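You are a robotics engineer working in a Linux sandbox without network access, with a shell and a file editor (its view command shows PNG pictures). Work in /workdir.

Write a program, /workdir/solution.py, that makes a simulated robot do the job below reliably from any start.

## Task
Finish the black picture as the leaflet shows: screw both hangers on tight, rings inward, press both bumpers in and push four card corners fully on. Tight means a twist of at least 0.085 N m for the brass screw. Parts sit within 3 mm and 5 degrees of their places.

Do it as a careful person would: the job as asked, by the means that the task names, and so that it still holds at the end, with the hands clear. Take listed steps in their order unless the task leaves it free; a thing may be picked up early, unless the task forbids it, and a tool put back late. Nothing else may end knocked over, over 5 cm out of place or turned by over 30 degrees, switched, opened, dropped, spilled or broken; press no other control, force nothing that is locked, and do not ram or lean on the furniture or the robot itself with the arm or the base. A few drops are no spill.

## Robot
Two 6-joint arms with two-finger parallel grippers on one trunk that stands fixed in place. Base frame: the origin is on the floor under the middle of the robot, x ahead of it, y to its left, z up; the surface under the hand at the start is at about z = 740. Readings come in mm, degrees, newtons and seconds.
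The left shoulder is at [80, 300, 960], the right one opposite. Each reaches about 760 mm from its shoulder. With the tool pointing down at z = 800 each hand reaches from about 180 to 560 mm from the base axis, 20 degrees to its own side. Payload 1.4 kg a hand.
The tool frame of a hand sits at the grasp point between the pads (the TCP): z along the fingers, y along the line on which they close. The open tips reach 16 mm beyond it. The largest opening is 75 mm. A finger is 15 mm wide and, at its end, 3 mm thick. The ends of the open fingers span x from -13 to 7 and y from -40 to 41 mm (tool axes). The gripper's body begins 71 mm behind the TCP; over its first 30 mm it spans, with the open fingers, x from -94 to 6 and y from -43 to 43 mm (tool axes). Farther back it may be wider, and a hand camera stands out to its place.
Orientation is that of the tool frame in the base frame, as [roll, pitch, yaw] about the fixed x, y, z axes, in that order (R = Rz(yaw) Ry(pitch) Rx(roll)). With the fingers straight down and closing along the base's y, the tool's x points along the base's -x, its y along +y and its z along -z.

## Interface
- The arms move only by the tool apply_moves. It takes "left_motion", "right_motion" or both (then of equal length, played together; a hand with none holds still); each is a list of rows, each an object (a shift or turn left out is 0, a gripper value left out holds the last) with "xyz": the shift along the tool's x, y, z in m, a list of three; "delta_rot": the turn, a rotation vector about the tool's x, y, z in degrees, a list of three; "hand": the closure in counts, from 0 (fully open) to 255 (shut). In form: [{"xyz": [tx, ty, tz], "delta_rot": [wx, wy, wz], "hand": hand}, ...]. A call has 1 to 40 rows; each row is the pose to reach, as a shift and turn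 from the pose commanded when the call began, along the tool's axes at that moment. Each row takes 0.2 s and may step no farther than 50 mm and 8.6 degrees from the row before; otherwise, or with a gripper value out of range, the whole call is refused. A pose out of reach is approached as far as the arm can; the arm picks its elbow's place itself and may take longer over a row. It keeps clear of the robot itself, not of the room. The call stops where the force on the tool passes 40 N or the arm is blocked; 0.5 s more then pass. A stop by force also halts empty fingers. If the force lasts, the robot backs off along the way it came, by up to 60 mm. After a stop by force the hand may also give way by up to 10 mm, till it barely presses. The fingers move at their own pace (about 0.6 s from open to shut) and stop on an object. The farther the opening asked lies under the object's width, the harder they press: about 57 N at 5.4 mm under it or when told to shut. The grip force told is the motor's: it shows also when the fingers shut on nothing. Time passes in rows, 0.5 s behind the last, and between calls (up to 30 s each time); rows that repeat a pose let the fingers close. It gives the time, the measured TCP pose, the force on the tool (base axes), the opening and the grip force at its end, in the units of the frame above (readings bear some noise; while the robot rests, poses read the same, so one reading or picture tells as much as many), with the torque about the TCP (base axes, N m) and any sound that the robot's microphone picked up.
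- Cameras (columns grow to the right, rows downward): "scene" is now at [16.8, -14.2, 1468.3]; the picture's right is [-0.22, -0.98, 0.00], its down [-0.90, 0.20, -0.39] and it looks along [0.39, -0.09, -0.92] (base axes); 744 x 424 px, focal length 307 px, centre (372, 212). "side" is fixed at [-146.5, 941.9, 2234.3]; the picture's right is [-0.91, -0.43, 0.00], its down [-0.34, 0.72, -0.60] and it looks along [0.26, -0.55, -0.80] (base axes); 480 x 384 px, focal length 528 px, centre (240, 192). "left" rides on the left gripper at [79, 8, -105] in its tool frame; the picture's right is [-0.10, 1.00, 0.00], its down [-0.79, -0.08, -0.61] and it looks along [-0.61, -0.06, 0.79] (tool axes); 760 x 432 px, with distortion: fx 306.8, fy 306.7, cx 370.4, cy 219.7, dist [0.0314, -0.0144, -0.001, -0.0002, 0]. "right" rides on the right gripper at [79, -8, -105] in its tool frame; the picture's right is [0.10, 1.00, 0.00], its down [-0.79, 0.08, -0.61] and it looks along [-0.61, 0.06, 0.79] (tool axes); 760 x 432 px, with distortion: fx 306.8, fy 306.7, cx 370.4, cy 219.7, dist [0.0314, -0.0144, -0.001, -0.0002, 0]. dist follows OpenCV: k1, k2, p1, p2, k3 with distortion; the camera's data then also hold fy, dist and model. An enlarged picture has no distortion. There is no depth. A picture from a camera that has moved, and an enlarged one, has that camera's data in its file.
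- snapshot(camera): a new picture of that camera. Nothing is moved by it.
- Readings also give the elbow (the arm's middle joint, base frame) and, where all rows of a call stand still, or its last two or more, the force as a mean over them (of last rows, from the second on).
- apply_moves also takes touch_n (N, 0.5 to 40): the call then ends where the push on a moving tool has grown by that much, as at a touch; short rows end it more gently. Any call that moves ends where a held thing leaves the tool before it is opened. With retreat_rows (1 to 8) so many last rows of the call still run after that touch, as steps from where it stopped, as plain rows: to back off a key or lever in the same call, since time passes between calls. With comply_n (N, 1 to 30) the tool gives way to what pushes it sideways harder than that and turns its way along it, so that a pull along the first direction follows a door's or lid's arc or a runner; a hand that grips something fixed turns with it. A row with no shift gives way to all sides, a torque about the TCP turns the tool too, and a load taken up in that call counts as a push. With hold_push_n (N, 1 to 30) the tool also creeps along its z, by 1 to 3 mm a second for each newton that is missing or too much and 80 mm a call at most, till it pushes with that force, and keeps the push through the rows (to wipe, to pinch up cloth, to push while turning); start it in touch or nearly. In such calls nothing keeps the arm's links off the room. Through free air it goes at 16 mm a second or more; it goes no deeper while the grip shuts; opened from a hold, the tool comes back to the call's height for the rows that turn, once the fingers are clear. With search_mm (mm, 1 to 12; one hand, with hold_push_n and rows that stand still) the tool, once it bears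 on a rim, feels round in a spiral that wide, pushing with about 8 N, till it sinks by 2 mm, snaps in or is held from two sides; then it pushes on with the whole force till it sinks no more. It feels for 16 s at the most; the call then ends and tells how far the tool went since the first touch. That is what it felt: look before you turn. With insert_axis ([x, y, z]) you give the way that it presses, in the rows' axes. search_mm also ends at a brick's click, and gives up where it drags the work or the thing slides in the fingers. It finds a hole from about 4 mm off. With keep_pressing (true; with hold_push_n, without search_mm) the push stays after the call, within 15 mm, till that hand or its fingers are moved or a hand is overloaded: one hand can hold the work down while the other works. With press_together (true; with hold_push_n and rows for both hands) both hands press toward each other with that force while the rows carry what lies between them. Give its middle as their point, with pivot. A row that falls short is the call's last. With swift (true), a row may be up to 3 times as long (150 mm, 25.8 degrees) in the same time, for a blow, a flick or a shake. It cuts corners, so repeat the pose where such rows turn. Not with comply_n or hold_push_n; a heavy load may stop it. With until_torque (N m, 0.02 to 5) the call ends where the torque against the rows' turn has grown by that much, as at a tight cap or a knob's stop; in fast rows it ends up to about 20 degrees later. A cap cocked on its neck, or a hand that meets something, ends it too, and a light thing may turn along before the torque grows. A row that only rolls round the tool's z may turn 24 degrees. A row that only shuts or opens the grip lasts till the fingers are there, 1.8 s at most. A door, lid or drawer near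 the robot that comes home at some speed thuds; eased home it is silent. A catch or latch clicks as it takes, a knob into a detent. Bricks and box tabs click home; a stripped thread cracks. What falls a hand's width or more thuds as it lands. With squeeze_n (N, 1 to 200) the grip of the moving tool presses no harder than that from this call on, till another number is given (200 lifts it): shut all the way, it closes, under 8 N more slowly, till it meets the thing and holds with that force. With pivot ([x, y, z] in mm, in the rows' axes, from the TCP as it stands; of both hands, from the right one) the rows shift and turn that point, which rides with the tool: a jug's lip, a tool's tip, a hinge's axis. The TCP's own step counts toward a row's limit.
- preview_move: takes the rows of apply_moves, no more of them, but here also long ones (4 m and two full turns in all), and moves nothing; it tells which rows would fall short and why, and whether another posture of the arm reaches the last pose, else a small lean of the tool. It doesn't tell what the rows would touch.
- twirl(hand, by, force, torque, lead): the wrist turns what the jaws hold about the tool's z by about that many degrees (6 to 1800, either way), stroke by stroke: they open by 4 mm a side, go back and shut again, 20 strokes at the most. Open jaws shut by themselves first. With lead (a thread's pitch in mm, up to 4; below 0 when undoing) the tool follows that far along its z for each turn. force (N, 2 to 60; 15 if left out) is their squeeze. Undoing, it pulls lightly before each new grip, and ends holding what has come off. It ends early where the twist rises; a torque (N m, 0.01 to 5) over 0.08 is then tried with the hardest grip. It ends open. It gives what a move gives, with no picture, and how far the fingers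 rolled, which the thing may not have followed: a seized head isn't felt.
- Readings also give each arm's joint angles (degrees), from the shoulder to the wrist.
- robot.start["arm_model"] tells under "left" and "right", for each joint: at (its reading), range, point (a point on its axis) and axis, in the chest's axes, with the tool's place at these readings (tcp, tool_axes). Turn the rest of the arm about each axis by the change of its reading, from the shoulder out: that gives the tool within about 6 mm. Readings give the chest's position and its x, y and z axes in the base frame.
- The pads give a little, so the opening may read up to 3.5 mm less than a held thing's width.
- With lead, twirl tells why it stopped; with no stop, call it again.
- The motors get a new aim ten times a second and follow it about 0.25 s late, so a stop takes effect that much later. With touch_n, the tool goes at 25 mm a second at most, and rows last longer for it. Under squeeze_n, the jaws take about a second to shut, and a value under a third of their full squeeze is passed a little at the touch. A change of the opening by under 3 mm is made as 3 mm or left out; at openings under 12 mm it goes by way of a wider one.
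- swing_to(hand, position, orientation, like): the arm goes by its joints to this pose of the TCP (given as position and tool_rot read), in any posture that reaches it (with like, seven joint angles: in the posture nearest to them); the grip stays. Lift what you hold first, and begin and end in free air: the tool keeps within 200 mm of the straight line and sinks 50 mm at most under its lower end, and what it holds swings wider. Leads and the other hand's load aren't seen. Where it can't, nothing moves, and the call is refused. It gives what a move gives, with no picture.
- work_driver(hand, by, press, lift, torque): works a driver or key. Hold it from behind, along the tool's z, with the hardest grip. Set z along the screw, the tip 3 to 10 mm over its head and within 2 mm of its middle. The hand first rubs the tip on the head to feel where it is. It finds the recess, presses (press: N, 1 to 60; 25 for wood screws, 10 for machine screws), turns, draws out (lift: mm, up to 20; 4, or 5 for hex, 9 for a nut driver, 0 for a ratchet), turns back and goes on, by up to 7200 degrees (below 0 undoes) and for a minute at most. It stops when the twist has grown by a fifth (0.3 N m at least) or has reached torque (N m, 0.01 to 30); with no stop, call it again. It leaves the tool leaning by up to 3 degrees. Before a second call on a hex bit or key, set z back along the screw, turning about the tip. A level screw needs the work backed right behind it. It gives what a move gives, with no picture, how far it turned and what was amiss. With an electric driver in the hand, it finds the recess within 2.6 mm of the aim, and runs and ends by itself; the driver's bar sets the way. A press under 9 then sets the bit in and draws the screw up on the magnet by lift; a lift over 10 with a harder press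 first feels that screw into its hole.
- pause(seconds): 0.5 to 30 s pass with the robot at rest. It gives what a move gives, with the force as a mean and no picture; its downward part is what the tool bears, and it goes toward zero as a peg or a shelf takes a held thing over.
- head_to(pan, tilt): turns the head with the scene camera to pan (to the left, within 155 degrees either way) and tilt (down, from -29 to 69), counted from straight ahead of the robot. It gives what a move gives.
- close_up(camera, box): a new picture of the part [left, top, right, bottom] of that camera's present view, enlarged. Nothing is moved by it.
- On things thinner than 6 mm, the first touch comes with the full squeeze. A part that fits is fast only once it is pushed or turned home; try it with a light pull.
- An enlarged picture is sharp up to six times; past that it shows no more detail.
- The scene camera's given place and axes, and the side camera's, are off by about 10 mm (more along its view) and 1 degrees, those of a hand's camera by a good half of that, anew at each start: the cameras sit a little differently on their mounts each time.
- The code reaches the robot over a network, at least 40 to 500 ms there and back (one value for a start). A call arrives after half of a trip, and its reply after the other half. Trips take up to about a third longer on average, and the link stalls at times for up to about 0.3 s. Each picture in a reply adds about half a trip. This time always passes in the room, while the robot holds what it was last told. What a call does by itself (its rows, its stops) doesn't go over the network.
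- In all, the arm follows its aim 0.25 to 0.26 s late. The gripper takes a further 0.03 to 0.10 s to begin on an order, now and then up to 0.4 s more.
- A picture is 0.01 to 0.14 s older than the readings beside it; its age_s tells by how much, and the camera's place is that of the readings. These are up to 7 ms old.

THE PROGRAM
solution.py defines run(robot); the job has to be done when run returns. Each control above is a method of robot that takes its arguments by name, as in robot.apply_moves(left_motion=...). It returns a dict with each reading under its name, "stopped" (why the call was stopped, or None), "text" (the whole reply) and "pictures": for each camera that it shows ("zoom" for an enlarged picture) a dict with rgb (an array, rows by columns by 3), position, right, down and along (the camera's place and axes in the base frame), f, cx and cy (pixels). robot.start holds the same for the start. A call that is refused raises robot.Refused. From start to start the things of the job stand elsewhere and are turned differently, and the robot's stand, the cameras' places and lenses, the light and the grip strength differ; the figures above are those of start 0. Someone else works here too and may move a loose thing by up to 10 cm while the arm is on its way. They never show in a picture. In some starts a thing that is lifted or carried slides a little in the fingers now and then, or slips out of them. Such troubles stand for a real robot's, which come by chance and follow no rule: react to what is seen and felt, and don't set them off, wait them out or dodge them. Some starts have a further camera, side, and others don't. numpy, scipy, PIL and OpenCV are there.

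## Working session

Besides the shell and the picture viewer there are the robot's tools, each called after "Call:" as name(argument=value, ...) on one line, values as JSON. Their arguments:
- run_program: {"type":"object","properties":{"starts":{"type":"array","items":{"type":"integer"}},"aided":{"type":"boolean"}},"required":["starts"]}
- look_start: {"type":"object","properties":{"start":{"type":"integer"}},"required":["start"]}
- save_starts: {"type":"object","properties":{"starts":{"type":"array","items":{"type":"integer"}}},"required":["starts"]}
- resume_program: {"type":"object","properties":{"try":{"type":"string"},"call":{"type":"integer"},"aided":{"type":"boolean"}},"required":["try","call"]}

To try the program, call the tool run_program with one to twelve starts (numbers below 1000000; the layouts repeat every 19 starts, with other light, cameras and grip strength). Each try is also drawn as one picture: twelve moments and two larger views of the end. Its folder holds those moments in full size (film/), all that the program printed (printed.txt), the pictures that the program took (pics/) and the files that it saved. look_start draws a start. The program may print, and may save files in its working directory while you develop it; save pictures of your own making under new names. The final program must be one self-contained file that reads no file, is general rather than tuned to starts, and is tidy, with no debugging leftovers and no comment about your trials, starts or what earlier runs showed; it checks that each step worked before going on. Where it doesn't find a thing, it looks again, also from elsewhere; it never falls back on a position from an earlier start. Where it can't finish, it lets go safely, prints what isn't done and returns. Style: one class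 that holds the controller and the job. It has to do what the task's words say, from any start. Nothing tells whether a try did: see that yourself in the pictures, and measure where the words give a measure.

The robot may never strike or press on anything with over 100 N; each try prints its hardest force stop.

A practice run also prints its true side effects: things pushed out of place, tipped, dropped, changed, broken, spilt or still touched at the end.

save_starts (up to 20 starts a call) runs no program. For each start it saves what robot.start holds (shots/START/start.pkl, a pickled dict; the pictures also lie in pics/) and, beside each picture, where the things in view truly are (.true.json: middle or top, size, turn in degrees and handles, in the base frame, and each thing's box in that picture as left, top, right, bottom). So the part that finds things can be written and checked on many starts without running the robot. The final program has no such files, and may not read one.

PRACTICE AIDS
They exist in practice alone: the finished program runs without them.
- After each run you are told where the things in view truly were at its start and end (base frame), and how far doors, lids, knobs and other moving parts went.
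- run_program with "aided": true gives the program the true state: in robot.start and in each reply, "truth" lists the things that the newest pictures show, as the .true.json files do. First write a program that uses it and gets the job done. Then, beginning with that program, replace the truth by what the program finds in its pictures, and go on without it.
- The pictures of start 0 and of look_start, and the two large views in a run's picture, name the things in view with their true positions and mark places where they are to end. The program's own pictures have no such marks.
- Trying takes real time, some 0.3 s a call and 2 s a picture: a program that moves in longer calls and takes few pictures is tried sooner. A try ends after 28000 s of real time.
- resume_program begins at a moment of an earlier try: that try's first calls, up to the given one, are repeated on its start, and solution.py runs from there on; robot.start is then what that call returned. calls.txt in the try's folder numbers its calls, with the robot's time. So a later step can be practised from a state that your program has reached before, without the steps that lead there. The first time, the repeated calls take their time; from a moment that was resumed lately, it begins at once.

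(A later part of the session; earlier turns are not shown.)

```bash
cd /workdir && wc -l src/* && cat mk.sh final.sh sub.py lg && cat src/k_job.py
```

```text
   185 src/a_geom.py
   176 src/b_shapes.py
   298 src/c_vision.py
   297 src/d_motion.py
   104 src/e_look.py
   115 src/f_survey.py
    98 src/g_plan.py
   261 src/h_handle.py
   138 src/i_find.py
   178 src/j_driver.py
   276 src/k_job.py
   144 src/l_whole.py
     4 src/z_run.py
  2274 total
#!/bin/bash
cd /workdir; cat src/[a-y]_*.py dev/hook.py "$@" > solution.py; python3 -m py_compile solution.py; date
#!/bin/bash
cd /workdir; cat src/*.py | grep -v '# DEV$' > solution.py; python3 -m py_compile solution.py; python3 -m pyflakes solution.py 2>/dev/null; wc -l solution.py; date
def sub(f,a,b,n=1):
    import glob
    f=glob.glob(f'/workdir/src/{f}_*.py')[0] if len(f)==1 else f
    s=open(f).read();a in s or print("!!! NOT FOUND",f,a[:70]);open(f,'w').write(s.replace(a,b,n))
def put(f,name,text):
    """replace method/function by name"""
    import glob,re
    f=glob.glob(f'/workdir/src/{f}_*.py')[0];L=open(f).read().split('\n')
    i=[k for k,l in enumerate(L) if re.match(r'\s*def '+name+r'\(',l)][0];ind=len(L[i])-len(L[i].lstrip())
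    j=i+1
    while j<len(L) and (not L[j].strip() or len(L[j])-len(L[j].lstrip())>ind): j+=1
    while not L[j-1].strip(): j-=1
    if L[i-1].strip().startswith('@'): i-=1
    L[i:j+(not text)]=text.strip('\n').split('\n') if text else []
    open(f,'w').write('\n'.join(L))
#!/usr/bin/env python3
# lg run from to [all]
import sys,re
L=open(f'/workdir/runs/{sys.argv[1]}/out.txt').read().split('\n');a=int(sys.argv[2]) if len(sys.argv)>2 else 1;b=int(sys.argv[3]) if len(sys.argv)>3 else len(L)
for n,l in list(enumerate(L,1))[a-1:b]:
    w=l.split()
    if not w or w[0] in ('==','TROUBLE') or 'stops so far' in l: continue
    if 'all' not in sys.argv:
        if w[0] in('spot','board') or w[0] in ('File','FINAL') or w[0][0] in '~^': continue
        if w[0] in ('see','held','review','track','picture','hole','first','driver','pinch') and ']' in l:
            g=[abs(float(x)) for x in l[l.index('[')+1:l.index(']')].split()];r=l[l.index(']')+1:].split()
            if max(g[:3])<(8 if w[0]=='first' else 3.5) and max(g[3:])<6 and (not r or float(r[0])>.48) and 'SLID' not in l: continue
    l=re.sub(r'\[([^\]]*)\]',lambda m:'['+' '.join(f'{float(x):.1f}'.replace('.0','').replace('-0 ','0 ') if abs(float(x))>=.05 else '0' for x in m[1].replace(',',' ').split())+']' if re.fullmatch(r'[-\d\s.,e+]*',m[1]) else m[0],l)
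    print((f'{n}:' if w[0] in('STEP','move') else '')+re.sub(r'(\d\.\d\d)\d+',r'\1',' '.join(l.split()))[:190])
    # ------------------------------------------------------------ the steps of the job

    def offset(self, part):
        """The shift and turn of the part from its seat, in the picture's axes."""
        gaps = gap(inverse(self.picture) @ part.pose @ part.model.alike, part.seat)
        return gaps[norm(gaps[:, 3:]).argmin()] * (1, 1, 1, 1, 1, part.model.alike is not ROUND)

    def sits(self, part, distance, angle):
        return part.pose is not None and norm(self.offset(part)[:3]) < distance and norm(self.offset(part)[3:]) < angle

    def in_hole(self, part):
        return self.sits(part, SCREW_TRAVEL + 2, 20) and norm(self.offset(part)[:2]) < 2.5

    def measure(self, arm, part, reach=4, doubt=ON_LEVEL, needed=True):
        """Places a part on the picture anew with the hand's camera. Gives the picture's pose as this arm finds it."""
        picture = self.see_picture(arm)
        fit = self.see_part(arm, part, picture @ inverse(self.picture) @ part.pose, reach, doubt)
        if fit.score > 0.42:
            part.pose = self.picture @ inverse(picture) @ fit.pose
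        elif needed:
            self.lose(part)
        print('   OFFSET', part.name, self.offset(part), end=''); true_offset(self, part) or print()  # DEV
        return picture

    def draw_picture(self, cradle):
        """Slides the cradle a little nearer by its post where the picture's upper corners are hard to reach."""
        entries, costs = corner_entries()
        reach = min(max((self.hold_ease(arm, part, self.picture @ part.seat @ entries, CORNER.holds)[0].max(1) * (1 - costs)).max()
                        for arm in self.arms) for part in self.parts if part.model is CORNER)
        distance, way = CRADLE_TRAVEL - norm((self.picture - cradle.pose)[:3, 3]), -self.picture[:3, 0]
        if reach > 0.4 or distance < 12:
            return
        distances = np.arange(distance, 10, -7)
        distance, move = max(zip(distances, self.best_moves(cradle, [self.picture], [0], self.picture @ shift(-distances))),
                             key=lambda choice: choice[0] * min(choice[1].merit, 0.4))
        self.require(move.merit > 0, 'the cradle is out of reach')
        arm, pad, force, gone = move.arm, np.array([0, 0, 10.0]), 4, 0.0
        print('draw', arm.name, move.hold.pitch, round(move.merit, 2), round(reach, 2), '#', self.robot.n, self.robot.clock); tell(self, 'cradle', 'black')  # DEV
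        self.approach(arm, [self.backed(move.tools[0], 30)], move.hold.opening)
        tool = self.see_picture(arm) @ inverse(move.hold.grip)
        self.glide(arm, self.backed(tool, 25), tool)
        self.settle(arm, tool, pad, 0.8)
        self.set_jaws(arm, 0)
        gripped = abs(arm.opening - move.hold.width) < 4
        while gripped and gone < distance - 1 and force < 16:
            self.push(arm, shift(*way * min(gone + 5, distance)) @ tool, pad, way * force, 5)
            before, gone = gone, (carry(self.tool(arm), pad) - carry(tool, pad)) @ way
            force += 0.8 * (gone - before < 1.5)
        tool = self.tool(arm)
        self.push(arm, tool, pad, (0, 0, 0))
        self.set_jaws(arm, move.hold.opening + 10)
        self.glide(arm, shift(*way * 4) @ self.backed(tool, 30))
        self.park(arm)
        self.place_picture(shift(*way * gone) @ self.picture)
        self.require(self.track_picture(20) and gone > distance / 2, 'the cradle did not slide')
        tell(self, 'cradle', 'black')  # DEV

    def lay_hanger(self, hanger):
        """Lays the hanger over its hole."""
        move = self.bring(hanger, [hanger.seat])
        arm = move.arm
        self.hover(move)
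        self.gauge(arm, hanger.seat, (1, 1 / 2))
        for _ in range(3):
            tool = self.tool_with(arm, shift(z=-0.2) @ self.see_picture(arm) @ hanger.seat)
            error = gap(self.tool(arm) @ arm.grip, tool @ arm.grip)
            print('   slid', error, '#', self.robot.n)  # DEV
            if norm(error[:2]) < 0.55 and abs(error[5]) < 1.5 or norm(error[3:5]) > 8:
                break
            self.settle(arm, tool, arm.grip[:3, 3], 0.4, (1, 1, 0.2))
        self.let_go(arm, self.picture @ hanger.seat)
        self.measure(arm, hanger)

    def stand_screw(self, screw, hanger):
        """Stands the screw in its hole, through the hanger: it is in when its tip gets under the picture's back."""
        move = self.bring(screw, [screw.seat])
        arm, seat, trim = move.arm, screw.seat[:3, 3], np.zeros(2)
        self.hover(move)
        self.measure(arm, hanger)
        besides = shift(np.array([-13.0, 13]), 0, 1) @ screw.seat
        ways = shift(*(self.picture @ (besides - screw.seat))[:, :3, 3].T) @ move.tools[1]
        self.gauge(arm, besides[self.ease(arm, ways, arm.opening, (screw.name,)).argmax()], (1,))

        def is_in(miss):
            return miss[2] < 0.5 - 0.2 * max(0, norm(miss[:2]) - 0.8)

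        for rehearsals in [(1, 1 / 2), (), (1 / 2,)] * 2:
            astray = self.offset(hanger)[:2]
            self.require(norm(astray) < 5, 'the hanger has moved')
            aim = astray * max(0.4, 1 - 0.6 / (norm(astray) + 0.01))
            miss = self.lower(arm, shift(*aim + trim, 2.4) @ screw.seat, 3, rehearsals)[0] - seat
            print('   tried', miss, 'aim', aim, 'trim', trim, end=''); true_offset(self, screw) or print()  # DEV
            trim = np.clip(trim - 0.55 * (miss[:2] - aim), -4, 4)
            for radius in (0, 1.5, 2.5):
                if not is_in(miss) and (miss[2] < 1.7 or radius < 2):
                    miss = self.rub(arm, np.array([aim * (miss[2] > 1.7), (0, 0)]) - miss[:2], radius) - seat
                    print('   rubbed', miss, radius, end=''); true_offset(self, screw) or print()  # DEV
            if is_in(miss) or self.tug(arm, seat + miss):
                self.let_go(arm, self.picture @ screw.seat)
                self.measure(arm, screw, 4, spread(1, 1, 0.1, 4, 4, 1))
                hanger.pose = shift(*(screw.pose - hanger.pose)[:2, 3]) @ hanger.pose
                self.measure(arm, hanger, 8)
                return
            self.measure(arm, hanger, 6, needed=False)
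        self.require(False, 'the screw does not find its hole')

    def square_hanger(self, hanger):
        """Turns the hanger straight on its screw by its ring."""
        move = self.best_moves(hanger, [self.picture @ hanger.seat], [0], [hanger.pose], RING_HOLDS)[0]
        self.require(move.merit > 0, "the hanger's ring is out of reach")
        arm, hand = move.arm, inverse(move.hold.grip)
        print('square', hanger.name, arm.name, move.hold.width, move.hold.pitch, round(move.merit, 2), '#', self.robot.n, self.robot.clock)  # DEV
        self.approach(arm, [self.backed(move.tools[1], 25), self.backed(move.tools[1], 35)], 40)
        picture = self.measure(arm, hanger)
        way = picture @ hanger.seat @ turn('z', np.linspace(self.offset(hanger)[5], 0, 4)) @ hand
        self.glide(arm, self.backed(way[0], 22), way[0], opening=34)
        self.settle(arm, way[0], (0, 0, 10), 0.7, (0.4, 1, 0.4))
        self.set_jaws(arm, 0, 8)
        self.glide(arm, *way[1:], stride=4, learn=0)
        hanger.pose = self.picture @ hanger.seat
        for _ in range(6):
            self.measure(arm, hanger, 4, spread(1, 1, 0.5, 4, 2, 5), False)
            if abs(self.offset(hanger)[5]) < 1.5:
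                break
            self.nudge(arm, -hanger.pose[:3, 1] * np.clip(0.25 * self.offset(hanger)[5], -1, 1))
        self.set_jaws(arm, 34)
        self.glide(arm, self.backed(self.tool(arm), 25), stride=16)
        hanger.pose = self.picture @ hanger.seat
        self.measure(arm, hanger)

    def mount_hanger(self, screw):
        """Gets the hanger straight on its place with the screw standing in it."""
        hanger = screw.hanger
        for _ in range(6):
            if self.in_hole(screw) and self.sits(hanger, 2.5, 180):
                if self.sits(hanger, 2.5, 3):
                    return
                self.square_hanger(hanger)
            elif self.sits(hanger, 2.2, 15):
                self.stand_screw(screw, hanger)
            else:
                self.lay_hanger(hanger)
        self.require(False, 'the hanger does not stay in place')

    def tighten(self, screw):
        if not any(arm.held for arm in self.arms):
            self.mount_hanger(screw)
            self.take_driver()
        self.require(self.in_hole(screw), 'the screw is not in its hole')
        self.drive(next(arm for arm in self.arms if arm.held), screw)

    def best_tool(self, tools, costs, ignore=()):
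        """The arm and the index of the way, a row of tool poses, that suits shut fingers best."""
        eases = [self.ease(arm, tools.reshape(-1, 4, 4), 0, ignore).reshape(tools.shape[:2]).min(1) for arm in self.arms]
        side, index = np.unravel_index(np.argmax(np.array(eases) * (1 - costs)), np.shape(eases))
        self.require(eases[side][index] > 0, 'the fingers cannot get there')
        return self.arms[side], index

    def plug_bumper(self, bumper):
        """Puts the bumper's stem into its hole."""
        move = self.bring(bumper, [shift(z=2) @ bumper.seat])
        arm, mouth, trim = move.arm, shift(z=6) @ bumper.seat, np.zeros(2)
        self.hover(move)
        for rehearsals in [(1, 1 / 2), (), (1 / 2,)] * 2:
            place, eye = self.lower(arm, shift(*trim) @ mouth, 4, rehearsals)
            hole = mouth[:3, 3] + (place - eye) * np.clip(place[2], -1, 1) / (place - eye)[2]
            trim = np.clip(trim + 0.55 * (hole - place)[:2], -4, 4)
            print('   tried', place - mouth[:3, 3], place - hole, end=''); true_offset(self, bumper) or print()  # DEV
            for radius in (0, 2, 3.5):
                if place[2] > -1.8:
                    place = self.rub(arm, (hole - place)[None, :2], radius)
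                    print('   rubbed', place - hole, radius, end=''); true_offset(self, bumper) or print()  # DEV
            if place[2] < -1.8:
                self.nudge(arm, (0, 0, -4.8 - place[2]))
                self.let_go(arm, self.picture @ shift(z=2) @ bumper.seat)
                return
            self.glide(arm, shift(z=6) @ self.tool(arm), stride=2.2, learn=0)
        self.require(False, "the bumper's stem does not go in")

    def fit_bumper(self, bumper):
        """Plugs the bumper in and presses it with the fingertips till it snaps."""
        if not self.in_hole(bumper):
            self.plug_bumper(bumper)
        yaw, pitch = (grid.ravel() for grid in np.meshgrid(np.arange(0.0, 360, 15), np.arange(-30.0, 31, 6)))
        tip, top = np.array([0, 0, 15.0]), bumper.seat @ shift(z=15.6)
        stances = turn('z', yaw) @ DOWN @ turn('y', pitch) @ shift(*-tip)
        ways = self.picture @ top @ shift(z=np.array([0.0, 25])) @ stances[:, None]
        efforts = np.min([self.effort(arm, self.joints_for(arm, ways[:, 1])) for arm in self.arms], 0)
        arm, index = self.best_tool(ways, np.abs(pitch) / 60 + efforts / 1000, (bumper.name,))
        print('press', bumper.name, arm.name, yaw[index], pitch[index], '#', self.robot.n, self.robot.clock)  # DEV
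        self.approach(arm, [ways[index, 1]], 0)
        picture = self.measure(arm, bumper, 4, spread(1, 1, 1, 3, 3, 1))
        tool = picture @ top @ stances[index]
        self.glide(arm, shift(z=5) @ tool)
        self.settle(arm, shift(z=4) @ tool, tip, 0.9)
        heard = ''
        for force in (8, 16, 22, 27, 31):
            ran = self.push(arm, shift(z=1.5) @ tool, tip, (0, 0, -force), 4, 1)
            heard += self.reply['text']
            if 'snap' in heard or not ran:
                break
        self.push(arm, shift(z=2) @ tool, tip, (0, 0, 0))
        self.glide(arm, shift(z=25) @ tool)
        bumper.pose = self.picture @ bumper.seat
        if 'snap' not in heard:
            self.measure(arm, bumper, 4, spread(0.3, 0.3, 2, 2, 2, 1))
            self.require(bumper.setbacks and self.sits(bumper, 1.2, 5), 'the bumper did not snap in')
        bumper.tight = True

    def hang_corner(self, corner):
        """Slips the corner partly on: its upper lip first, then the lower one."""
        entries, costs = corner_entries()
        move = self.bring(corner, corner.seat @ entries, costs)
        arm, entry = move.arm, inverse(self.picture) @ move.poses[1]
        depth = carry(inverse(entry) @ corner.seat, (0, 0, CORNER_DEPTH))[2]

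        def stage(picture, reach, height, tilt):
            pose = picture @ entry @ shift(0, 11.5 + height, depth - reach) @ turn('x', -tilt) @ shift(y=-11.5)
            return self.tool_for(CORNER, pose, arm.grip, move.tools[1])

        tilt = max((11, 8, 5, 2), key=lambda tilt: min(3, self.limit_margin(self.joints_for(arm, stage(self.picture, -6, 6, tilt)))))
        self.approach(arm, [stage(self.picture, -10, 14, tilt), stage(self.picture, -6, 8, tilt), stage(self.picture, -6, 8, 0)])
        self.see_held(arm)
        picture = self.see_picture(arm)
        lip = carry(inverse(stage(picture, depth, 0, 0)) @ picture @ entry, (0, 11.5, 0))
        self.glide(arm, stage(picture, -4, 3, tilt), stage(picture, 0.25 * tilt, 2.5, tilt), stride=6)
        self.settle(arm, stage(picture, 0.3 * tilt, 2.5, tilt), lip, 0.9, (1, 1, 1))
        self.glide(arm, stage(picture, 0.3 * tilt, -2, tilt), stride=3, learn=0)
        self.glide(arm, stage(picture, 6, -2, tilt / 2), stage(picture, 11, -1.2, tilt / 5), stride=2, learn=0)
        where(self, arm, stage(picture, 11, -1.2, tilt / 5), lip, f'tilt {tilt} depth {depth:.0f}'); true_offset(self, corner)  # DEV
        self.glide(arm, stage(picture, depth, 0, 0), stride=3, learn=0)
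        self.see_held(arm)
        hung = self.picture @ inverse(picture) @ self.tool(arm) @ arm.grip
        self.require(carry(inverse(hung) @ self.picture @ corner.seat, (0, 0, CORNER_DEPTH))[2] > 11, 'the corner does not go on')
        self.let_go(arm, hung)

    def push_corner(self, corner):
        """Pushes the corner home by its tip, with the back of a finger."""
        yaw, lean, pitch, side = (grid.ravel() for grid in np.meshgrid(
            np.arange(-36.0, 37, 12), (4.0, 15, 26), np.arange(-75.0, 76, 15), (1, -1)))
        pads = np.c_[np.zeros(len(side)), 2.3 * side, np.full(len(side), 12.5)]
        stances = (turn('y', yaw) @ turn('x', 90 + lean) @ turn('z', 90 + 90 * side) @ turn('y', pitch) @ shift(*-pads.T))
        home = corner.seat @ shift(*CORNER_TIP)

        def stops():
            start = carry(inverse(self.picture @ home) @ corner.pose, CORNER_TIP) * (1, 0, 1)
            return shift(*np.array([start + (0, 32, 8), start + (0, 0, 7), start * 0.5, (0, 0, 0)]).T)

        costs = np.abs(yaw) / 120 + np.abs(lean - 15) / 80 + np.abs(pitch) / 400 + 0.1 * corner.setbacks * self.random.random(len(yaw))
        ways = self.picture @ home @ stops() @ stances[:, None]
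        arm, index = self.best_tool(shift(*(self.picture @ home)[:3, 2] * 3) @ ways, costs, (corner.name,))
        print('push', corner.name, arm.name, yaw[index], lean[index], pitch[index], '#', self.robot.n, self.robot.clock)  # DEV
        self.approach(arm, [shift(z=15) @ ways[index, 0], ways[index, 0]], 0)
        picture = self.measure(arm, corner, 10, spread(4, 4, 1, 2, 2, 8))
        way = picture @ home @ stops() @ stances[index]
        self.glide(arm, *way[:2])
        self.glide(arm, *way[2:], stride=3, learn=0)
        for force in (2.5, 5):
            self.push(arm, way[-1], pads[index], -force * (picture @ home)[:3, 2], 3)
        self.glide(arm, picture @ home @ shift(z=8) @ stances[index], shift(z=15) @ way[0])
        corner.pose = self.picture @ corner.seat
        self.park(arm)
        self.track_picture(5)
        self.review(corner)
        print('   OFFSET', corner.name, corner.pose is None or self.offset(corner), end=''); true_offset(self, corner) or print()  # DEV

    def fit_corner(self, corner):
        for _ in range(5):
            if self.sits(corner, 2.6, 3):
                return
            if self.sits(corner, 38, 40) and abs(self.offset(corner)[2]) < 8:
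                self.push_corner(corner)
            else:
                self.hang_corner(corner)
        self.require(False, 'the corner does not go home')
```

```bash
cd /workdir && cat src/l_whole.py src/z_run.py dev/full.py
```

```text
    # ------------------------------------------------------------ the whole job

    def review(self, part, guess=None):
        """Checks with the scene camera that the part is where it is taken or guessed to be, and places it anew."""
        model, pose = part.model, part.pose if guess is None else guess
        middle, poses = carry(pose, model.middle), [pose]
        view = self.mask_parts(self.mask_room(self.look_at(None, middle, model.radius + 10)), part)
        if model is SCREW and norm((pose - self.picture @ part.seat)[:2, 3]) < 2.5:
            model, poses = SCREW_HEAD, self.picture @ part.seat @ shift(z=-np.linspace(0, SCREW_TRAVEL, 7))
        reach, turns = (0.4 * model.radius, np.arange(-30.0, 31, 6)) if len(poses) == 1 else (0.8, (0.0,))
        fit = max((self.refit(view, model, start, reach, ON_LEVEL, turns) for start in poses),
                  key=lambda fit: fit.score - 0.1 * norm((fit.pose - poses[0])[:2, 3]))
        print('   review', part.name, gap(fit.pose, pose), round(fit.score, 2), round(fit.seen, 2), 'v', view.index)  # DEV
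        if fit.seen > 0.45:
            part.pose, part.hint = fit.pose if fit.score > 0.5 else None, middle

    def put_back(self, arm):
        """Empties the hand: what it holds goes back to where it came from, unless it may be in its hole."""
        part = arm.held
        if not self.holding(arm):
            part.pose, part.hint, arm.held, arm.weight = None, self.tool(arm)[:3, 3], None, 0.0
            self.set_jaws(arm, arm.hold.width + 12)
            return
        if part is self.driver:
            self.stow_driver(arm)
            return
        pose, seat = self.tool(arm) @ arm.grip, self.picture @ part.seat
        away = (pose - seat)[:3, 3]
        if part.model is CORNER and norm(away) < 60 and away[2] < 15:
            way = unit(pose[:3, 2] * (1, 1, 0))
            self.glide(arm, shift(*way * max(0, (carry(seat, CORNER_TIP) - pose[:3, 3]) @ way + 8)) @ self.tool(arm), stride=4)
        if part.model is CORNER or norm(away[:2]) > 3 or away[2] > 3:
            if norm((arm.source - self.tool(arm))[:3, 3]) > 15:
                self.approach(arm, [self.backed(arm.source, 25), self.backed(arm.source, 40)])
                self.swoop(arm, arm.source, arm.grip[:3, 3], 7, 1)
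            self.glide(arm, shift(z=0.5) @ arm.source, stride=3, learn=0)
        self.let_go(arm, None)

    def recover(self):
        """Puts back what is held, clears the view and finds again what the hands were near."""
        hands = np.array([self.tool(arm)[:3, 3] for arm in self.arms])
        for arm in self.arms:
            if arm.held:
                self.put_back(arm)
        for arm in self.arms:
            if not self.park(arm):
                self.glide(arm, self.backed(self.tool(arm), 30))
                self.park(arm)
        self.require(self.track_picture(5) or self.track_picture(120), 'the picture is not seen to lie level')
        for part in self.parts:
            if part.pose is not None and not part.tight and norm(hands - part.pose[:3, 3]).min() < 110:
                self.review(part)
            if part.pose is None and norm(part.hint - carry(self.picture @ part.seat, part.model.middle)) < 35:
                self.review(part, self.picture @ part.seat)
        lost = [part for part in self.parts if part.pose is None]
        for group in ([part for part in lost if (part.model is CORNER) == large] for large in (False, True)):
            if group:
                self.scan(group, by_hand=True)

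    def give_up(self, arm):
        """Lowers what the hand holds till it bears on something, and lets it go."""
        tool = self.tool(arm)
        drop = carry(tool @ arm.grip, arm.held.model.few)[:, 2].min() - TABLE_Z
        way = self.joints_for(arm, shift(z=np.linspace(0, -drop, 9)) @ tool)
        self.send(arm, self.rows_along(arm, way, 5), touch_n=3)
        self.let_go(arm, None)

    def attempt(self, step, part, tries=6):
        """Does the step, over again if it goes wrong."""
        for _ in range(tries):
            try:
                if self.upset or part.pose is None:
                    self.recover()
                self.upset = False
                print('STEP', step.__name__, part.name, '#', self.robot.n, self.robot.clock)  # DEV
                return step(part)
            except (RuntimeError, self.robot.Refused) as trouble:
                print(f'{part.name}: {trouble}')
                trouble_seen(self)  # DEV
                self.upset = True
                part.setbacks += 1

    def list_parts(self):
        """The parts that the leaflet asks for, each with its seat in the picture's axes."""
        seats = [(HANGER, shift(*hole) @ turn('z', -90 * np.sign(hole[1]))) for hole in SCREW_HOLES]
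        seats += [(SCREW, shift(*hole, -1)) for hole in SCREW_HOLES] + [(BUMPER, shift(*hole, -6)) for hole in BUMPER_HOLES]
        seats += [(CORNER, corner_seat(quadrant)) for quadrant in sorted(QUADRANTS, reverse=True)]
        for model, seat in seats:
            row = ('upper ' if seat[0, 3] > 0 else 'lower ') * (model is CORNER)
            self.parts.append(Record(name=f'{row}{"left" if seat[1, 3] > 0 else "right"} {model.name}', model=model, seat=seat,
                                     pose=None, hint=self.boards[model is CORNER][:3, 3], setbacks=0, relays=0, tight=False))
        for hanger, screw in zip(self.kind(HANGER), self.kind(SCREW)):
            screw.hanger = hanger

    def kind(self, *models):
        return [part for part in self.parts if part.model in models]

    def done(self, part):
        return part.tight if part.model in (SCREW, BUMPER) else self.sits(part, 3, 5)

    def inspect(self, part):
        """Looks at the fitted part once more, with the hands clear."""
        for arm in self.arms:
            self.require(not arm.held and self.park(arm), 'the hands are not clear')
        self.review(part)

    def prepare(self):
        """Finds everything, learns the arms' faults and gets the picture within reach."""
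        self.require(self.survey(), 'the picture, the boards and the driver are not all found')
        self.list_parts()
        self.scan(self.kind(HANGER, SCREW, BUMPER))
        self.scan(self.kind(CORNER))
        for arm in self.arms[::-1]:
            self.require(self.calibrate(arm), f"the {arm.name} hand's camera does not find the picture")
        checkpoint(self)  # DEV
        self.attempt(self.draw_picture, Record(name='cradle', model=CRADLE, pose=self.picture, setbacks=0), 2)

    def run(self):
        try:
            self.prepare()
        except (RuntimeError, self.robot.Refused) as trouble:
            print(f'Nothing is done: {trouble}.')
            return
        for _ in range(2):
            for step, model in ((self.mount_hanger, SCREW), (self.tighten, SCREW),
                                (self.fit_bumper, BUMPER), (self.fit_corner, CORNER)):
                for part in self.kind(model):
                    if skipped(self, step, part): continue  # DEV
                    if not self.done(part):
                        self.attempt(step, part)
                self.upset = self.upset or any(arm.held for arm in self.arms)
            for part in self.kind(HANGER, CORNER):
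                self.attempt(self.inspect, part, 2)
            undone = [part.name for part in self.parts if not self.done(part)]
            undone += [f'putting back the {arm.held.name}' for arm in self.arms if arm.held]
            if not undone:
                print('The picture is finished.')
                return
            if STAGES != 'msbc': break  # DEV
        for arm in self.arms:
            if arm.held:
                self.give_up(arm)
            self.park(arm)
        print('Not done:', ', '.join(undone))


def run(robot):
    PictureFitter(robot).run()
STAGES='msbc';MAXT=8
def skipped(job,step,part): return {'mount_hanger':'m','tighten':'s','fit_bumper':'b','fit_corner':'c'}[step.__name__] not in STAGES
def trouble_seen(job):
    print('TROUBLE');checkpoint(job);job.troubles=getattr(job,'troubles',0)+1
    if job.troubles>=MAXT: raise KeyError('too many troubles')
def experiment(robot):
    job=PictureFitter(robot)
    try: job.run()
    finally:
        checkpoint(job)
        for p in job.parts: print('FINAL',p.name,None if p.pose is None else job.offset(p),p.setbacks);true_offset(job,p)
```

```bash
cd /workdir && cat src/g_plan.py src/h_handle.py
```

```text
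    # ------------------------------------------------------------ choosing a hold

    def ease(self, arm, tools, opening, ignore=()):
        """How well the arm can take each tool pose: below 0 not at all, from about 1 on with room to spare."""
        joints = self.joints_for(arm, tools)
        least = np.minimum(self.limit_margin(joints) - 2, (joints[:, 2] - 24) * 0.6) / 12
        valid = least > -0.15
        least[valid] = np.minimum(least[valid], self.clearance(arm, joints[valid], opening, ignore, fine=True) / 10)
        strain = 0.08 * (joints[:, 4] / 70)**2 + 0.04 * (joints[:, 5] / 120)**2 + 0.15 * (1 + tools[:, 2, 2])
        strain += 0.15 * (1 + tools[:, 2, :3] @ arm.mount[:3, 2])**2
        return np.minimum(least, 1 + 0.1 * np.clip(least, 0, 2.5) - strain)

    @staticmethod
    def backed(tools, distance):
        """The tool poses drawn back from the work, upward and along the fingers."""
        way = unit((0, 0, 1) - 0.6 * tools[..., :3, 2])
        way = unit(way - (way * tools[..., :3, 1]).sum(-1, keepdims=True) * tools[..., :3, 1])
        return shift(*np.moveaxis(way * distance, -1, 0)) @ tools

    def hold_ease(self, arm, part, poses, holds, alike=None):
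        """For each pose of the part and each hold, the best ease and its tool pose."""
        grips, openings, worth = (np.array([getattr(hold, key) for hold in holds]) for key in ('grip', 'opening', 'worth'))
        tools = np.reshape(poses, (-1, 1, 1, 4, 4)) @ (part.model.alike if alike is None else alike) @ inverse(grips)[:, None]
        ease = np.full(tools.shape[:3], -1.0)
        for opening in np.unique(openings):
            some = (openings[:, None] == opening) & (tools[..., 2, 2] < -0.2)
            ease[some] = self.ease(arm, tools[some], opening, (part.name,))
            some &= ease > 0
            ease[some] = np.minimum(ease[some], self.ease(arm, self.backed(tools[some], 25), opening, (part.name,)))
        if part.model is not DRIVER:
            ease *= np.interp(tools[..., 2, :3] @ arm.mount[:3, 2], (-0.3, 0), (1, 0.4))
        return ease.max(2) * worth, np.take_along_axis(tools, ease.argmax(2)[..., None, None, None], 2)[:, :, 0]

    def best_moves(self, part, anchors, costs, poses, holds=None):
        """For each of the poses, the best way to carry the part between it and one of the anchor poses."""
        moves, holds = [Record(merit=-1.0)] * len(poses), holds or part.model.holds
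        for arm in self.arms:
            ease, anchor_tools = self.hold_ease(arm, part, anchors, holds)
            ease = np.minimum(ease, 1.3) * (1 - np.reshape(costs, (-1, 1)))
            usable = np.flatnonzero(ease.max(0) > 0.01)
            if len(usable) == 0:
                continue
            far_ease, tools = self.hold_ease(arm, part, poses, [holds[k] for k in usable])
            merit = np.minimum(ease.max(0)[usable], far_ease) * 0.8 + (ease.max(0)[usable] + far_ease) * 0.1
            merit[far_ease < 0.01] = -1
            merit *= 1 - min(0.5, 0.2 * part.setbacks) * self.random.random(merit.shape)
            for index, best in enumerate(merit.argmax(1)):
                if merit[index, best] > max(0, moves[index].merit):
                    anchor = ease[:, usable[best]].argmax()
                    moves[index] = Record(merit=merit[index, best], arm=arm, hold=holds[usable[best]],
                                          poses=(anchors[anchor], poses[index]),
                                          tools=(anchor_tools[anchor, usable[best]], tools[index, best]))
        return moves

    def free_places(self, part, rest):
        """Poses in which the part could wait on the picture's back, so resting."""
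        model, yaws = part.model, np.arange(0.0, 360, 20)
        reach = PICTURE_HALF - max(20, 0.62 * model.radius)
        spots = [(-1, 0), (-0.4, 0), (0.3, 0), (-0.5, 1), (-0.5, -1), (-1, 1), (-1, -1), (1, 1), (1, -1)]
        if len(model.alike) > 4:
            spots, yaws = spots[1:5], yaws[::2] if abs(rest[2, 2]) < 0.99 else yaws[:1]
        poses = np.vstack([self.picture @ shift(*reach * spot) @ turn('z', yaws) @ rest for spot in spots])
        body = carry(poses, ((model.few[:, None] + model.few) / 2).reshape(-1, 3))
        room = [self.box_distance(box, body).min(1) for box in self.obstacles((part.name, *self.boxes))]
        return poses[np.min(room, 0) > 9] if room else poses

    def set_downs(self, part, places):
        """Moves that leave the part at one of the places, each with the place's index."""
        model = part.model
        for tilt, height in itertools.product(model.tilts, (0, 5) if model is HANGER else (0,)):
            drops = places @ shift(*model.middle) @ tilt @ shift(*-model.middle)
            drops = shift(z=PICTURE_Z + height - carry(drops, model.points)[..., 2].min(1)) @ drops
            for index, move in enumerate(self.best_moves(part, [part.pose], [0], drops)):
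                if move.merit > 0:
                    move.rest, move.grace = places[index], 1 if np.allclose(tilt, UPRIGHT) and not height else 0.8
                    yield index, move

    def next_move(self, part, goals, costs):
        """The move that takes the part to one of the goal poses or, where no hold serves both, toward it."""
        direct = self.best_moves(part, goals, costs, [part.pose])[0]
        if direct.merit > 0:
            direct.poses, direct.tools, direct.rest = direct.poses[::-1], direct.tools[::-1], None
        if direct.merit > (0.45 if part.relays < 2 else 0):
            return direct
        choices, merit = [(direct.merit + 0.3 * np.sign(direct.merit), direct)], operator.itemgetter(0)
        waits = [places for places in (self.free_places(part, rest) for rest in part.model.waits) if len(places)]
        for places in waits:
            onward = np.array([move.merit for move in self.best_moves(part, goals, costs, places)])
            best = np.argsort(-onward)[:min(30, (onward > 0).sum())]
            choices += [(min(move.merit, onward[best[index]]) * move.grace, move)
                        for index, move in (self.set_downs(part, places[best]) if len(best) else ())]
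        if part.pose[2, 3] > PICTURE_Z - 10:
            waits = [places for places in waits if places[0, 2, :3] @ part.pose[2, :3] < 0.9 or max(choices, key=merit)[0] <= 0]
        for places in waits if max(choices, key=merit)[0] < 0.3 else ():
            nearest = np.argsort(norm(carry(inverse(self.picture) @ places, part.model.middle) - (-50, 0, 0)))[:18]
            choices += [(0.25 * move.merit * move.grace, move) for _, move in self.set_downs(part, places[nearest])]
        return max(choices, key=merit)[1]

    # ------------------------------------------------------------ measuring

    def mask_parts(self, view, but=None):
        """Hides the known parts in the view, all but one and the plate under it."""
        for part in self.parts:
            poses = [self.tool(arm) @ arm.grip for arm in self.arms if arm.held is part] + [part.pose]
            if part is not but and poses[0] is not None and carry(inverse(view.pose), poses[0][:3, 3])[2] > 70:
                pieces = part.model.pieces[getattr(but, 'hanger', None) is part:]
                hide(view, [carry(poses[0], piece) for piece in pieces], 2 + int(view.focal[0] / 400))
        return view

    @staticmethod
    def reaches(view, model, pose):
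        grain = norm(pose[:3, 3] - view.pose[:3, 3]) / view.focal[0]
        return np.maximum(np.array([1.2, 0.7, 0.35, 0.2]) * model.pitch**0.5 / grain, 2)

    def refit(self, view, model, pose, reach, doubt, turns=(0.0,)):
        """Finds a resting part again within reach of the pose. Gives the fit."""
        middle = carry(pose, model.middle)
        poses = shift(*middle) @ turn('z', np.array(turns)) @ shift(*-middle) @ pose
        starts = [start for _, start in search(view, model, poses, reach, model.pitch / 3, 3, (doubt[0, 0] / doubt[2, 2])**0.5)]
        return max((align(view, model, start, doubt, self.reaches(view, model, pose)) for start in [pose] + starts),
                   key=lambda fit: fit.score * min(1, 0.5 + fit.seen))

    def see_part(self, arm, part, pose, reach, doubt):
        """Looks closely for the part near the pose. Gives the fit."""
        model = part.model
        view = self.mask_parts(self.look_at(arm, carry(pose, model.middle), model.radius + reach), part)
        round_on_end = len(model.alike) > 4 and abs(pose[2, 2]) > 0.95
        fit = self.refit(view, model, pose, reach, doubt, (0.0,) if round_on_end else np.arange(-2, 3) * min(reach, 8))
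        fit.eye = view.pose[:3, 3]
        print('   see', part.name, gap(fit.pose, pose), round(fit.score, 2), round(fit.seen, 2), 'v', view.index)  # DEV
        return fit

    def see_picture(self, arm):
        """The picture's pose as this arm finds it from where it is, as far as its camera shows it."""
        view, fits = self.mask_parts(self.look(arm)), []
        for ring in (np.vstack([np.zeros(3), circle(3, count=5)]), circle(6.5, count=10)):
            fits += [align(view, TAPED_PICTURE, start, spread(2, 2, 0.8, 0.2, 0.2, 0.7), (7, 5, 3, 2))
                     for start in shift(*ring.T) @ self.picture]
            fit = align(view, TAPED_PICTURE, max(fits, key=lambda fit: fit.score).pose, spread(2, 2, 1, 0.3, 0.3, 0.7), (3, 2, 2))
            if fit.score > 0.62:
                break
        print('   picture', gap(fit.pose, self.picture), round(fit.score, 2), round(fit.seen, 2), 'v', view.index)  # DEV
        return fit.pose if fit.score > 0.42 and fit.seen > 0.07 else self.picture

    def holding(self, arm):
        return -4.5 < arm.opening - arm.hold.width < 3

    def see_held(self, arm):
        """Measures how the part sits in the fingers."""
        self.require(self.holding(arm), f'the {arm.held.model.name} is not in the hand')
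        model, grip = arm.held.model, arm.grip
        view = self.look_at(arm, carry(self.tool(arm) @ grip, model.middle), model.radius + 6)
        view.pose = self.camera(arm)
        reaches, doubt = self.reaches(view, model, grip), spread(*model.wobble)
        fit = align(view, model, grip, doubt, np.r_[1.5 * reaches[0], reaches])
        pitches = np.arange(-12.0, 13, 4) if fit.score > 0.7 else np.arange(-48.0, 49, 4)
        skews = np.array([0.0] if fit.score > 0.7 or model is not HANGER else [0.0, 12, -12, 25, -25])
        slips = (shift(z=10) @ turn('z', skews)[:, None] @ turn('y', pitches) @ shift(z=-10)).reshape(-1, 4, 4)
        firm = fit  # DEV
        for _, start in search(view, model, slips @ grip, 9, model.pitch / 3, 3, 1):
            slid = align(view, model, start, spread(1.5, 0.7, 1.5, 2, 5, 3), reaches)
            if slid.score * min(1, slid.seen / max(fit.seen, 0.3)) > fit.score + 0.12:
                fit, doubt = slid, spread(3, 3, 3, 10, 15, 10)
        print('   held', gap(fit.pose, grip), round(firm.score, 2), 'SLID' * (fit is not firm), round(fit.score, 2), round(fit.seen, 2), arm.opening, 'v', view.index)  # DEV
        self.require(fit.score > 0.3, f'the {model.name} is not seen in the hand')
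        arm.grip, _ = merge(grip, 4 * doubt, fit, view.pose[:3, 3], 0.05, 0.04)

    # ------------------------------------------------------------ picking up and putting down

    @staticmethod
    def require(condition, trouble):
        if not condition:
            raise RuntimeError(trouble)

    @staticmethod
    def tool_for(model, pose, grip, near):
        """The tool pose, nearest to the given one, that has a part at this pose in this grip."""
        tools = pose @ (turn('z', np.arange(0, 360, 0.5)) if len(model.alike) > 4 else model.alike) @ inverse(grip)
        return tools[norm(gap(tools, near)[:, 3:]).argmin()]

    def approach(self, arm, tools, opening=None):
        """Travels to the first of the tool poses that is free."""
        self.require(self.park(self.other(arm)), 'the other arm is in the way')
        for joints in self.joints_for(arm, np.array(tools)):
            if self.limit_margin(joints) > 1.5 and self.clearance(arm, joints, opening)[0] > 1:
                if self.travel(arm, joints, opening):
                    return
                self.require(not arm.held or self.holding(arm), 'the load has left the hand')
        self.require(False, 'there is no free way')

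    def lose(self, part):
        """Forgets where the part is, and gives up the step."""
        part.hint, part.pose = carry(part.pose, part.model.middle), None
        self.require(False, f'the {part.model.name} is not where it was')

    def close_in(self, move, part):
        """Takes the open fingers round the part, placing it anew from three views on the way.

        Gives the tool's pose, or None where the part turns out to lie otherwise than the move was planned for.
        """
        arm, hold, tool, model = move.arm, move.hold, move.tools[0], part.model
        opening = hold.opening
        self.approach(arm, [tool @ shift(-25, 0, -70), shift(z=45) @ self.backed(tool, 25),
                            self.backed(tool, 45), self.backed(tool, 25)], max(opening, 40))
        view = self.mask_parts(self.look_at(arm, carry(part.pose, model.middle), model.radius + 14), part)
        fit = self.identify(view, model, project(view, carry(part.pose, model.middle)), part.pose)
        print('   first', part.name, gap(fit.pose, part.pose) if fit.score else '', round(fit.score, 2), 'v', view.index)  # DEV
        if fit.score < 0.42:
            self.let_downs.append(carry(part.pose, model.middle))
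            self.lose(part)
        part.pose, doubt = merge(fit.pose, spread(6, 6, 2, 1.5, 1.5, 10), fit, view.pose[:3, 3], 0.1)
        for distance, reach in ((12, 4), (0, 2)):
            tool = self.tool_for(model, part.pose, hold.grip, tool)
            change = gap(tool, move.tools[0]) / (5, 5, 5, 10, 10, 10)
            if distance and norm(change) > 1 and self.ease(arm, tool[None], opening, (part.name,))[0] < 0.6 * move.merit:
                return None
            self.require(self.limit_margin(self.joints_for(arm, tool)) > 0.7, f'the {model.name} is out of reach')
            self.glide(arm, self.backed(tool, 2 * distance + 3), self.backed(tool, distance), stride=8 + distance, opening=opening)
            fit = self.see_part(arm, part, part.pose, reach, spread(4, 4, 2, 1.5, 1.5, 8))
            if distance and fit.score < 0.4:
                self.lose(part)
            if fit.score > 0.35:
                part.pose, doubt = merge(part.pose, doubt + spread(0.2, 0.2, 0.2, 0.1, 0.1, 0.1), fit, fit.eye, 0.1)
        return self.tool_for(model, part.pose, hold.grip, tool)

    def pinch(self, arm, part, hold, tool):
        """Shuts the fingers on the part, with the tool at this pose."""
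        n = self.robot.n  # DEV
        error = self.settle(arm, tool, (0, 0, 11), 0.8, (1, 0.7, 1))
        self.require(error < 2, f'the fingers do not get to the {part.model.name}')
        self.set_jaws(arm, 0, hold.squeeze)
        arm.held, arm.hold, arm.source = part, hold, tool
        arm.grip = inverse(self.tool(arm)) @ tool @ hold.grip
        arm.grip = shift(y=-carry(arm.grip @ inverse(hold.grip), (0, 0, 10))[1]) @ arm.grip
        print('   pinch', round(error, 2), self.robot.n - n, 'w', arm.opening, gap(arm.grip, hold.grip))  # DEV
        self.require(self.holding(arm), f'the fingers missed the {part.model.name}')

    def hover(self, move):
        """Carries the part to just over where the move puts it."""
        arm = move.arm
        tool = self.tool_for(arm.held.model, move.poses[1], arm.grip, move.tools[1])
        self.approach(arm, [self.backed(tool, 25), self.backed(tool, 35), self.backed(move.tools[1], 25)])
        self.see_held(arm)

    def tool_with(self, arm, pose):
        """The tool pose that has the held part at this pose."""
        tool = self.tool_for(arm.held.model, pose, arm.grip, self.tool(arm))
        self.require(self.limit_margin(self.joints_for(arm, tool)) > 0.7, 'the place is out of reach')
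        return tool

    def lower(self, arm, goal, depth, rehearsals=(1, 1 / 2, 1 / 3)):
        """Rehearses the way to just over the goal (picture axes), then aims the held part that much under it.

        Gives where the part and the camera have got to, in the picture's axes.
        """
        point = arm.grip[:3, 3]
        for height, learn in [(3.2, learn) for learn in rehearsals] + [(-depth, 0)]:
            tool = self.tool_with(arm, self.see_picture(arm) @ goal)
            self.require(self.swoop(arm, tool, point, height, learn), 'something is in the way')
            print('   swoop', gap(self.tool(arm) @ arm.grip, tool @ arm.grip)[:3], '#', self.robot.n)  # DEV
        return self.locate(arm)

    def locate(self, arm):
        """Where the held part and the camera are, in the picture's axes."""
        self.see_held(arm)
        return (inverse(self.see_picture(arm)) @ self.tool(arm) @ np.array([arm.grip, self.camera(arm)]))[:, :3, 3]

    def rub(self, arm, steps, radius):
        """Slides the held part's tip by the steps (picture axes) and round the last, pressing lightly so that a hole catches it.

        Gives where the part has got to, in the picture's axes.
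        """
        steps = np.vstack([steps, steps[-1] + circle(radius, count=8)[np.arange(9 * (radius > 0)) % 8, :2], steps[-1]])
        arm.weight = -1.0
        ran = self.glide(arm, *shift(*self.picture[:3, :2] @ steps.T) @ self.tool(arm), stride=1.2, learn=0)
        arm.weight = 0.0
        self.require(ran, 'something is in the way')
        return self.locate(arm)[0]

    def tug(self, arm, place):
        """Lifts the held part a little from its place (picture axes). Tells whether it stays fast on the picture."""
        tool = self.tool(arm)
        picture = shift(*(tool @ arm.grip)[:3, 3] - carry(self.picture, place)) @ self.picture
        self.glide(arm, shift(z=6) @ tool, stride=2.2, learn=0)
        self.see_held(arm)
        view, hinge = self.mask_parts(self.look(arm)), shift(y=-np.sign(place[1]) * PICTURE_HALF[1])
        tipped = picture @ hinge @ turn('x', np.sign(place[1]) * np.arange(0, 2, 0.6)) @ inverse(hinge)
        fit = max((align(view, TAPED_PICTURE, start, spread(2, 2, 2, 1, 1, 1), (8, 6, 4, 3, 2, 2)) for start in tipped),
                  key=lambda fit: fit.score)
        rise = (inverse(fit.pose if fit.score > 0.42 else picture) @ self.tool(arm) @ arm.grip)[2, 3] - place[2]
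        print('   tug', round(rise, 2), round(fit.score, 2), 'read', round((self.tool(arm) - tool)[2, 3], 2))  # DEV
        fast = rise < (1 if fit.score > 0.42 else 3)
        if fast:
            self.glide(arm, tool, stride=2.2, learn=0)
        return fast

    def gauge(self, arm, goal, rehearsals):
        """Sets the held part on the picture's back, which tells how far along its line of sight it is held."""
        for rehearsals in (rehearsals, (), ()):
            place, eye = self.lower(arm, goal, 2.2, rehearsals)
            print('   gauge', place - goal[:3, 3])  # DEV
            step = self.picture[:3, :3] @ (eye - place) * np.clip(place[2], -2, 2) / (place - eye)[2]
            arm.grip = inverse(self.tool(arm)) @ shift(*step) @ self.tool(arm) @ arm.grip
            if -1.1 < place[2] < 2.2:
                return

    def set_down(self, move):
        """Leaves the held part on the picture's back, to be taken up anew."""
        arm, pose = move.arm, move.poses[1]
        self.hover(move)
        tool = self.tool_for(arm.held.model, pose, arm.grip, move.tools[1])
        if self.ease(arm, tool[None], arm.opening, (arm.held.name,))[0] < 0:
            tool = move.tools[1]
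        heights = [carry(place, arm.held.model.points)[:, 2].min() for place in (pose, tool @ arm.grip)]
        tool = shift(z=heights[0] - heights[1]) @ tool
        self.glide(arm, shift(z=5) @ tool, shift(z=2.5) @ tool)
        self.nudge(arm, (0, 0, tool[2, 3] - self.tool(arm)[2, 3] - 1.5))
        self.let_go(arm, move.rest)

    def let_go(self, arm, pose):
        """Opens the fingers and draws them back. The part is then taken to have the pose."""
        part, tool = arm.held, self.tool(arm)
        arm.held, arm.weight, part.pose, part.hint = None, 0.0, pose, tool[:3, 3]
        self.set_jaws(arm, arm.hold.opening)
        self.glide(arm, self.backed(tool, 28), stride=16)

    def bring(self, part, goals, costs=(0,)):
        """Takes the part in a hold that serves one of the goals (picture axes), if need be by way of the picture's back."""
        part.relays = 0
        for _ in range(7):
            move = self.choose_move(part, self.picture @ np.array(goals), costs)
            arm = move.arm
            print('move', part.name, arm.name, move.hold.width, move.hold.pitch, round(move.merit, 2), 'relay' * (move.rest is not None), '#', self.robot.n, self.robot.clock)  # DEV
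            tool = self.close_in(move, part)
            if tool is None:
                continue
            self.pinch(arm, part, move.hold, tool)
            self.glide(arm, shift(z=5) @ tool, self.backed(tool, 25))
            self.see_held(arm)
            if move.rest is None:
                return move
            self.set_down(move)
            part.relays += 1
        self.require(False, f'the {part.model.name} does not come to lie as needed')

    def choose_move(self, part, goals, costs):
        """The next move for the part. Where there is none, the fingers may graze what it lies on, or a loose twin takes its place."""
        for twin in [part] + [twin for twin in self.parts if twin.model is part.model and twin is not part]:
            if twin.pose is not None and (twin is part or not self.sits(twin, 25, 45)):
                part.pose, twin.pose, part.hint, twin.hint = twin.pose, part.pose, twin.hint, part.hint
                sunk = self.level_under(carry(part.pose, [part.model.middle]))[0] - carry(part.pose, part.model.points)[:, 2].min()
                for rise in (np.clip(sunk, 0, 2) * (sunk < 3), 1.2):
                    part.pose = shift(z=rise) @ part.pose
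                    move = self.next_move(part, goals, costs)
                    if move.merit > 0:
                        return move
                part.pose = shift(z=-1.2) @ part.pose
        self.require(False, f'no {part.model.name} is found that a hand can take to its place')
```

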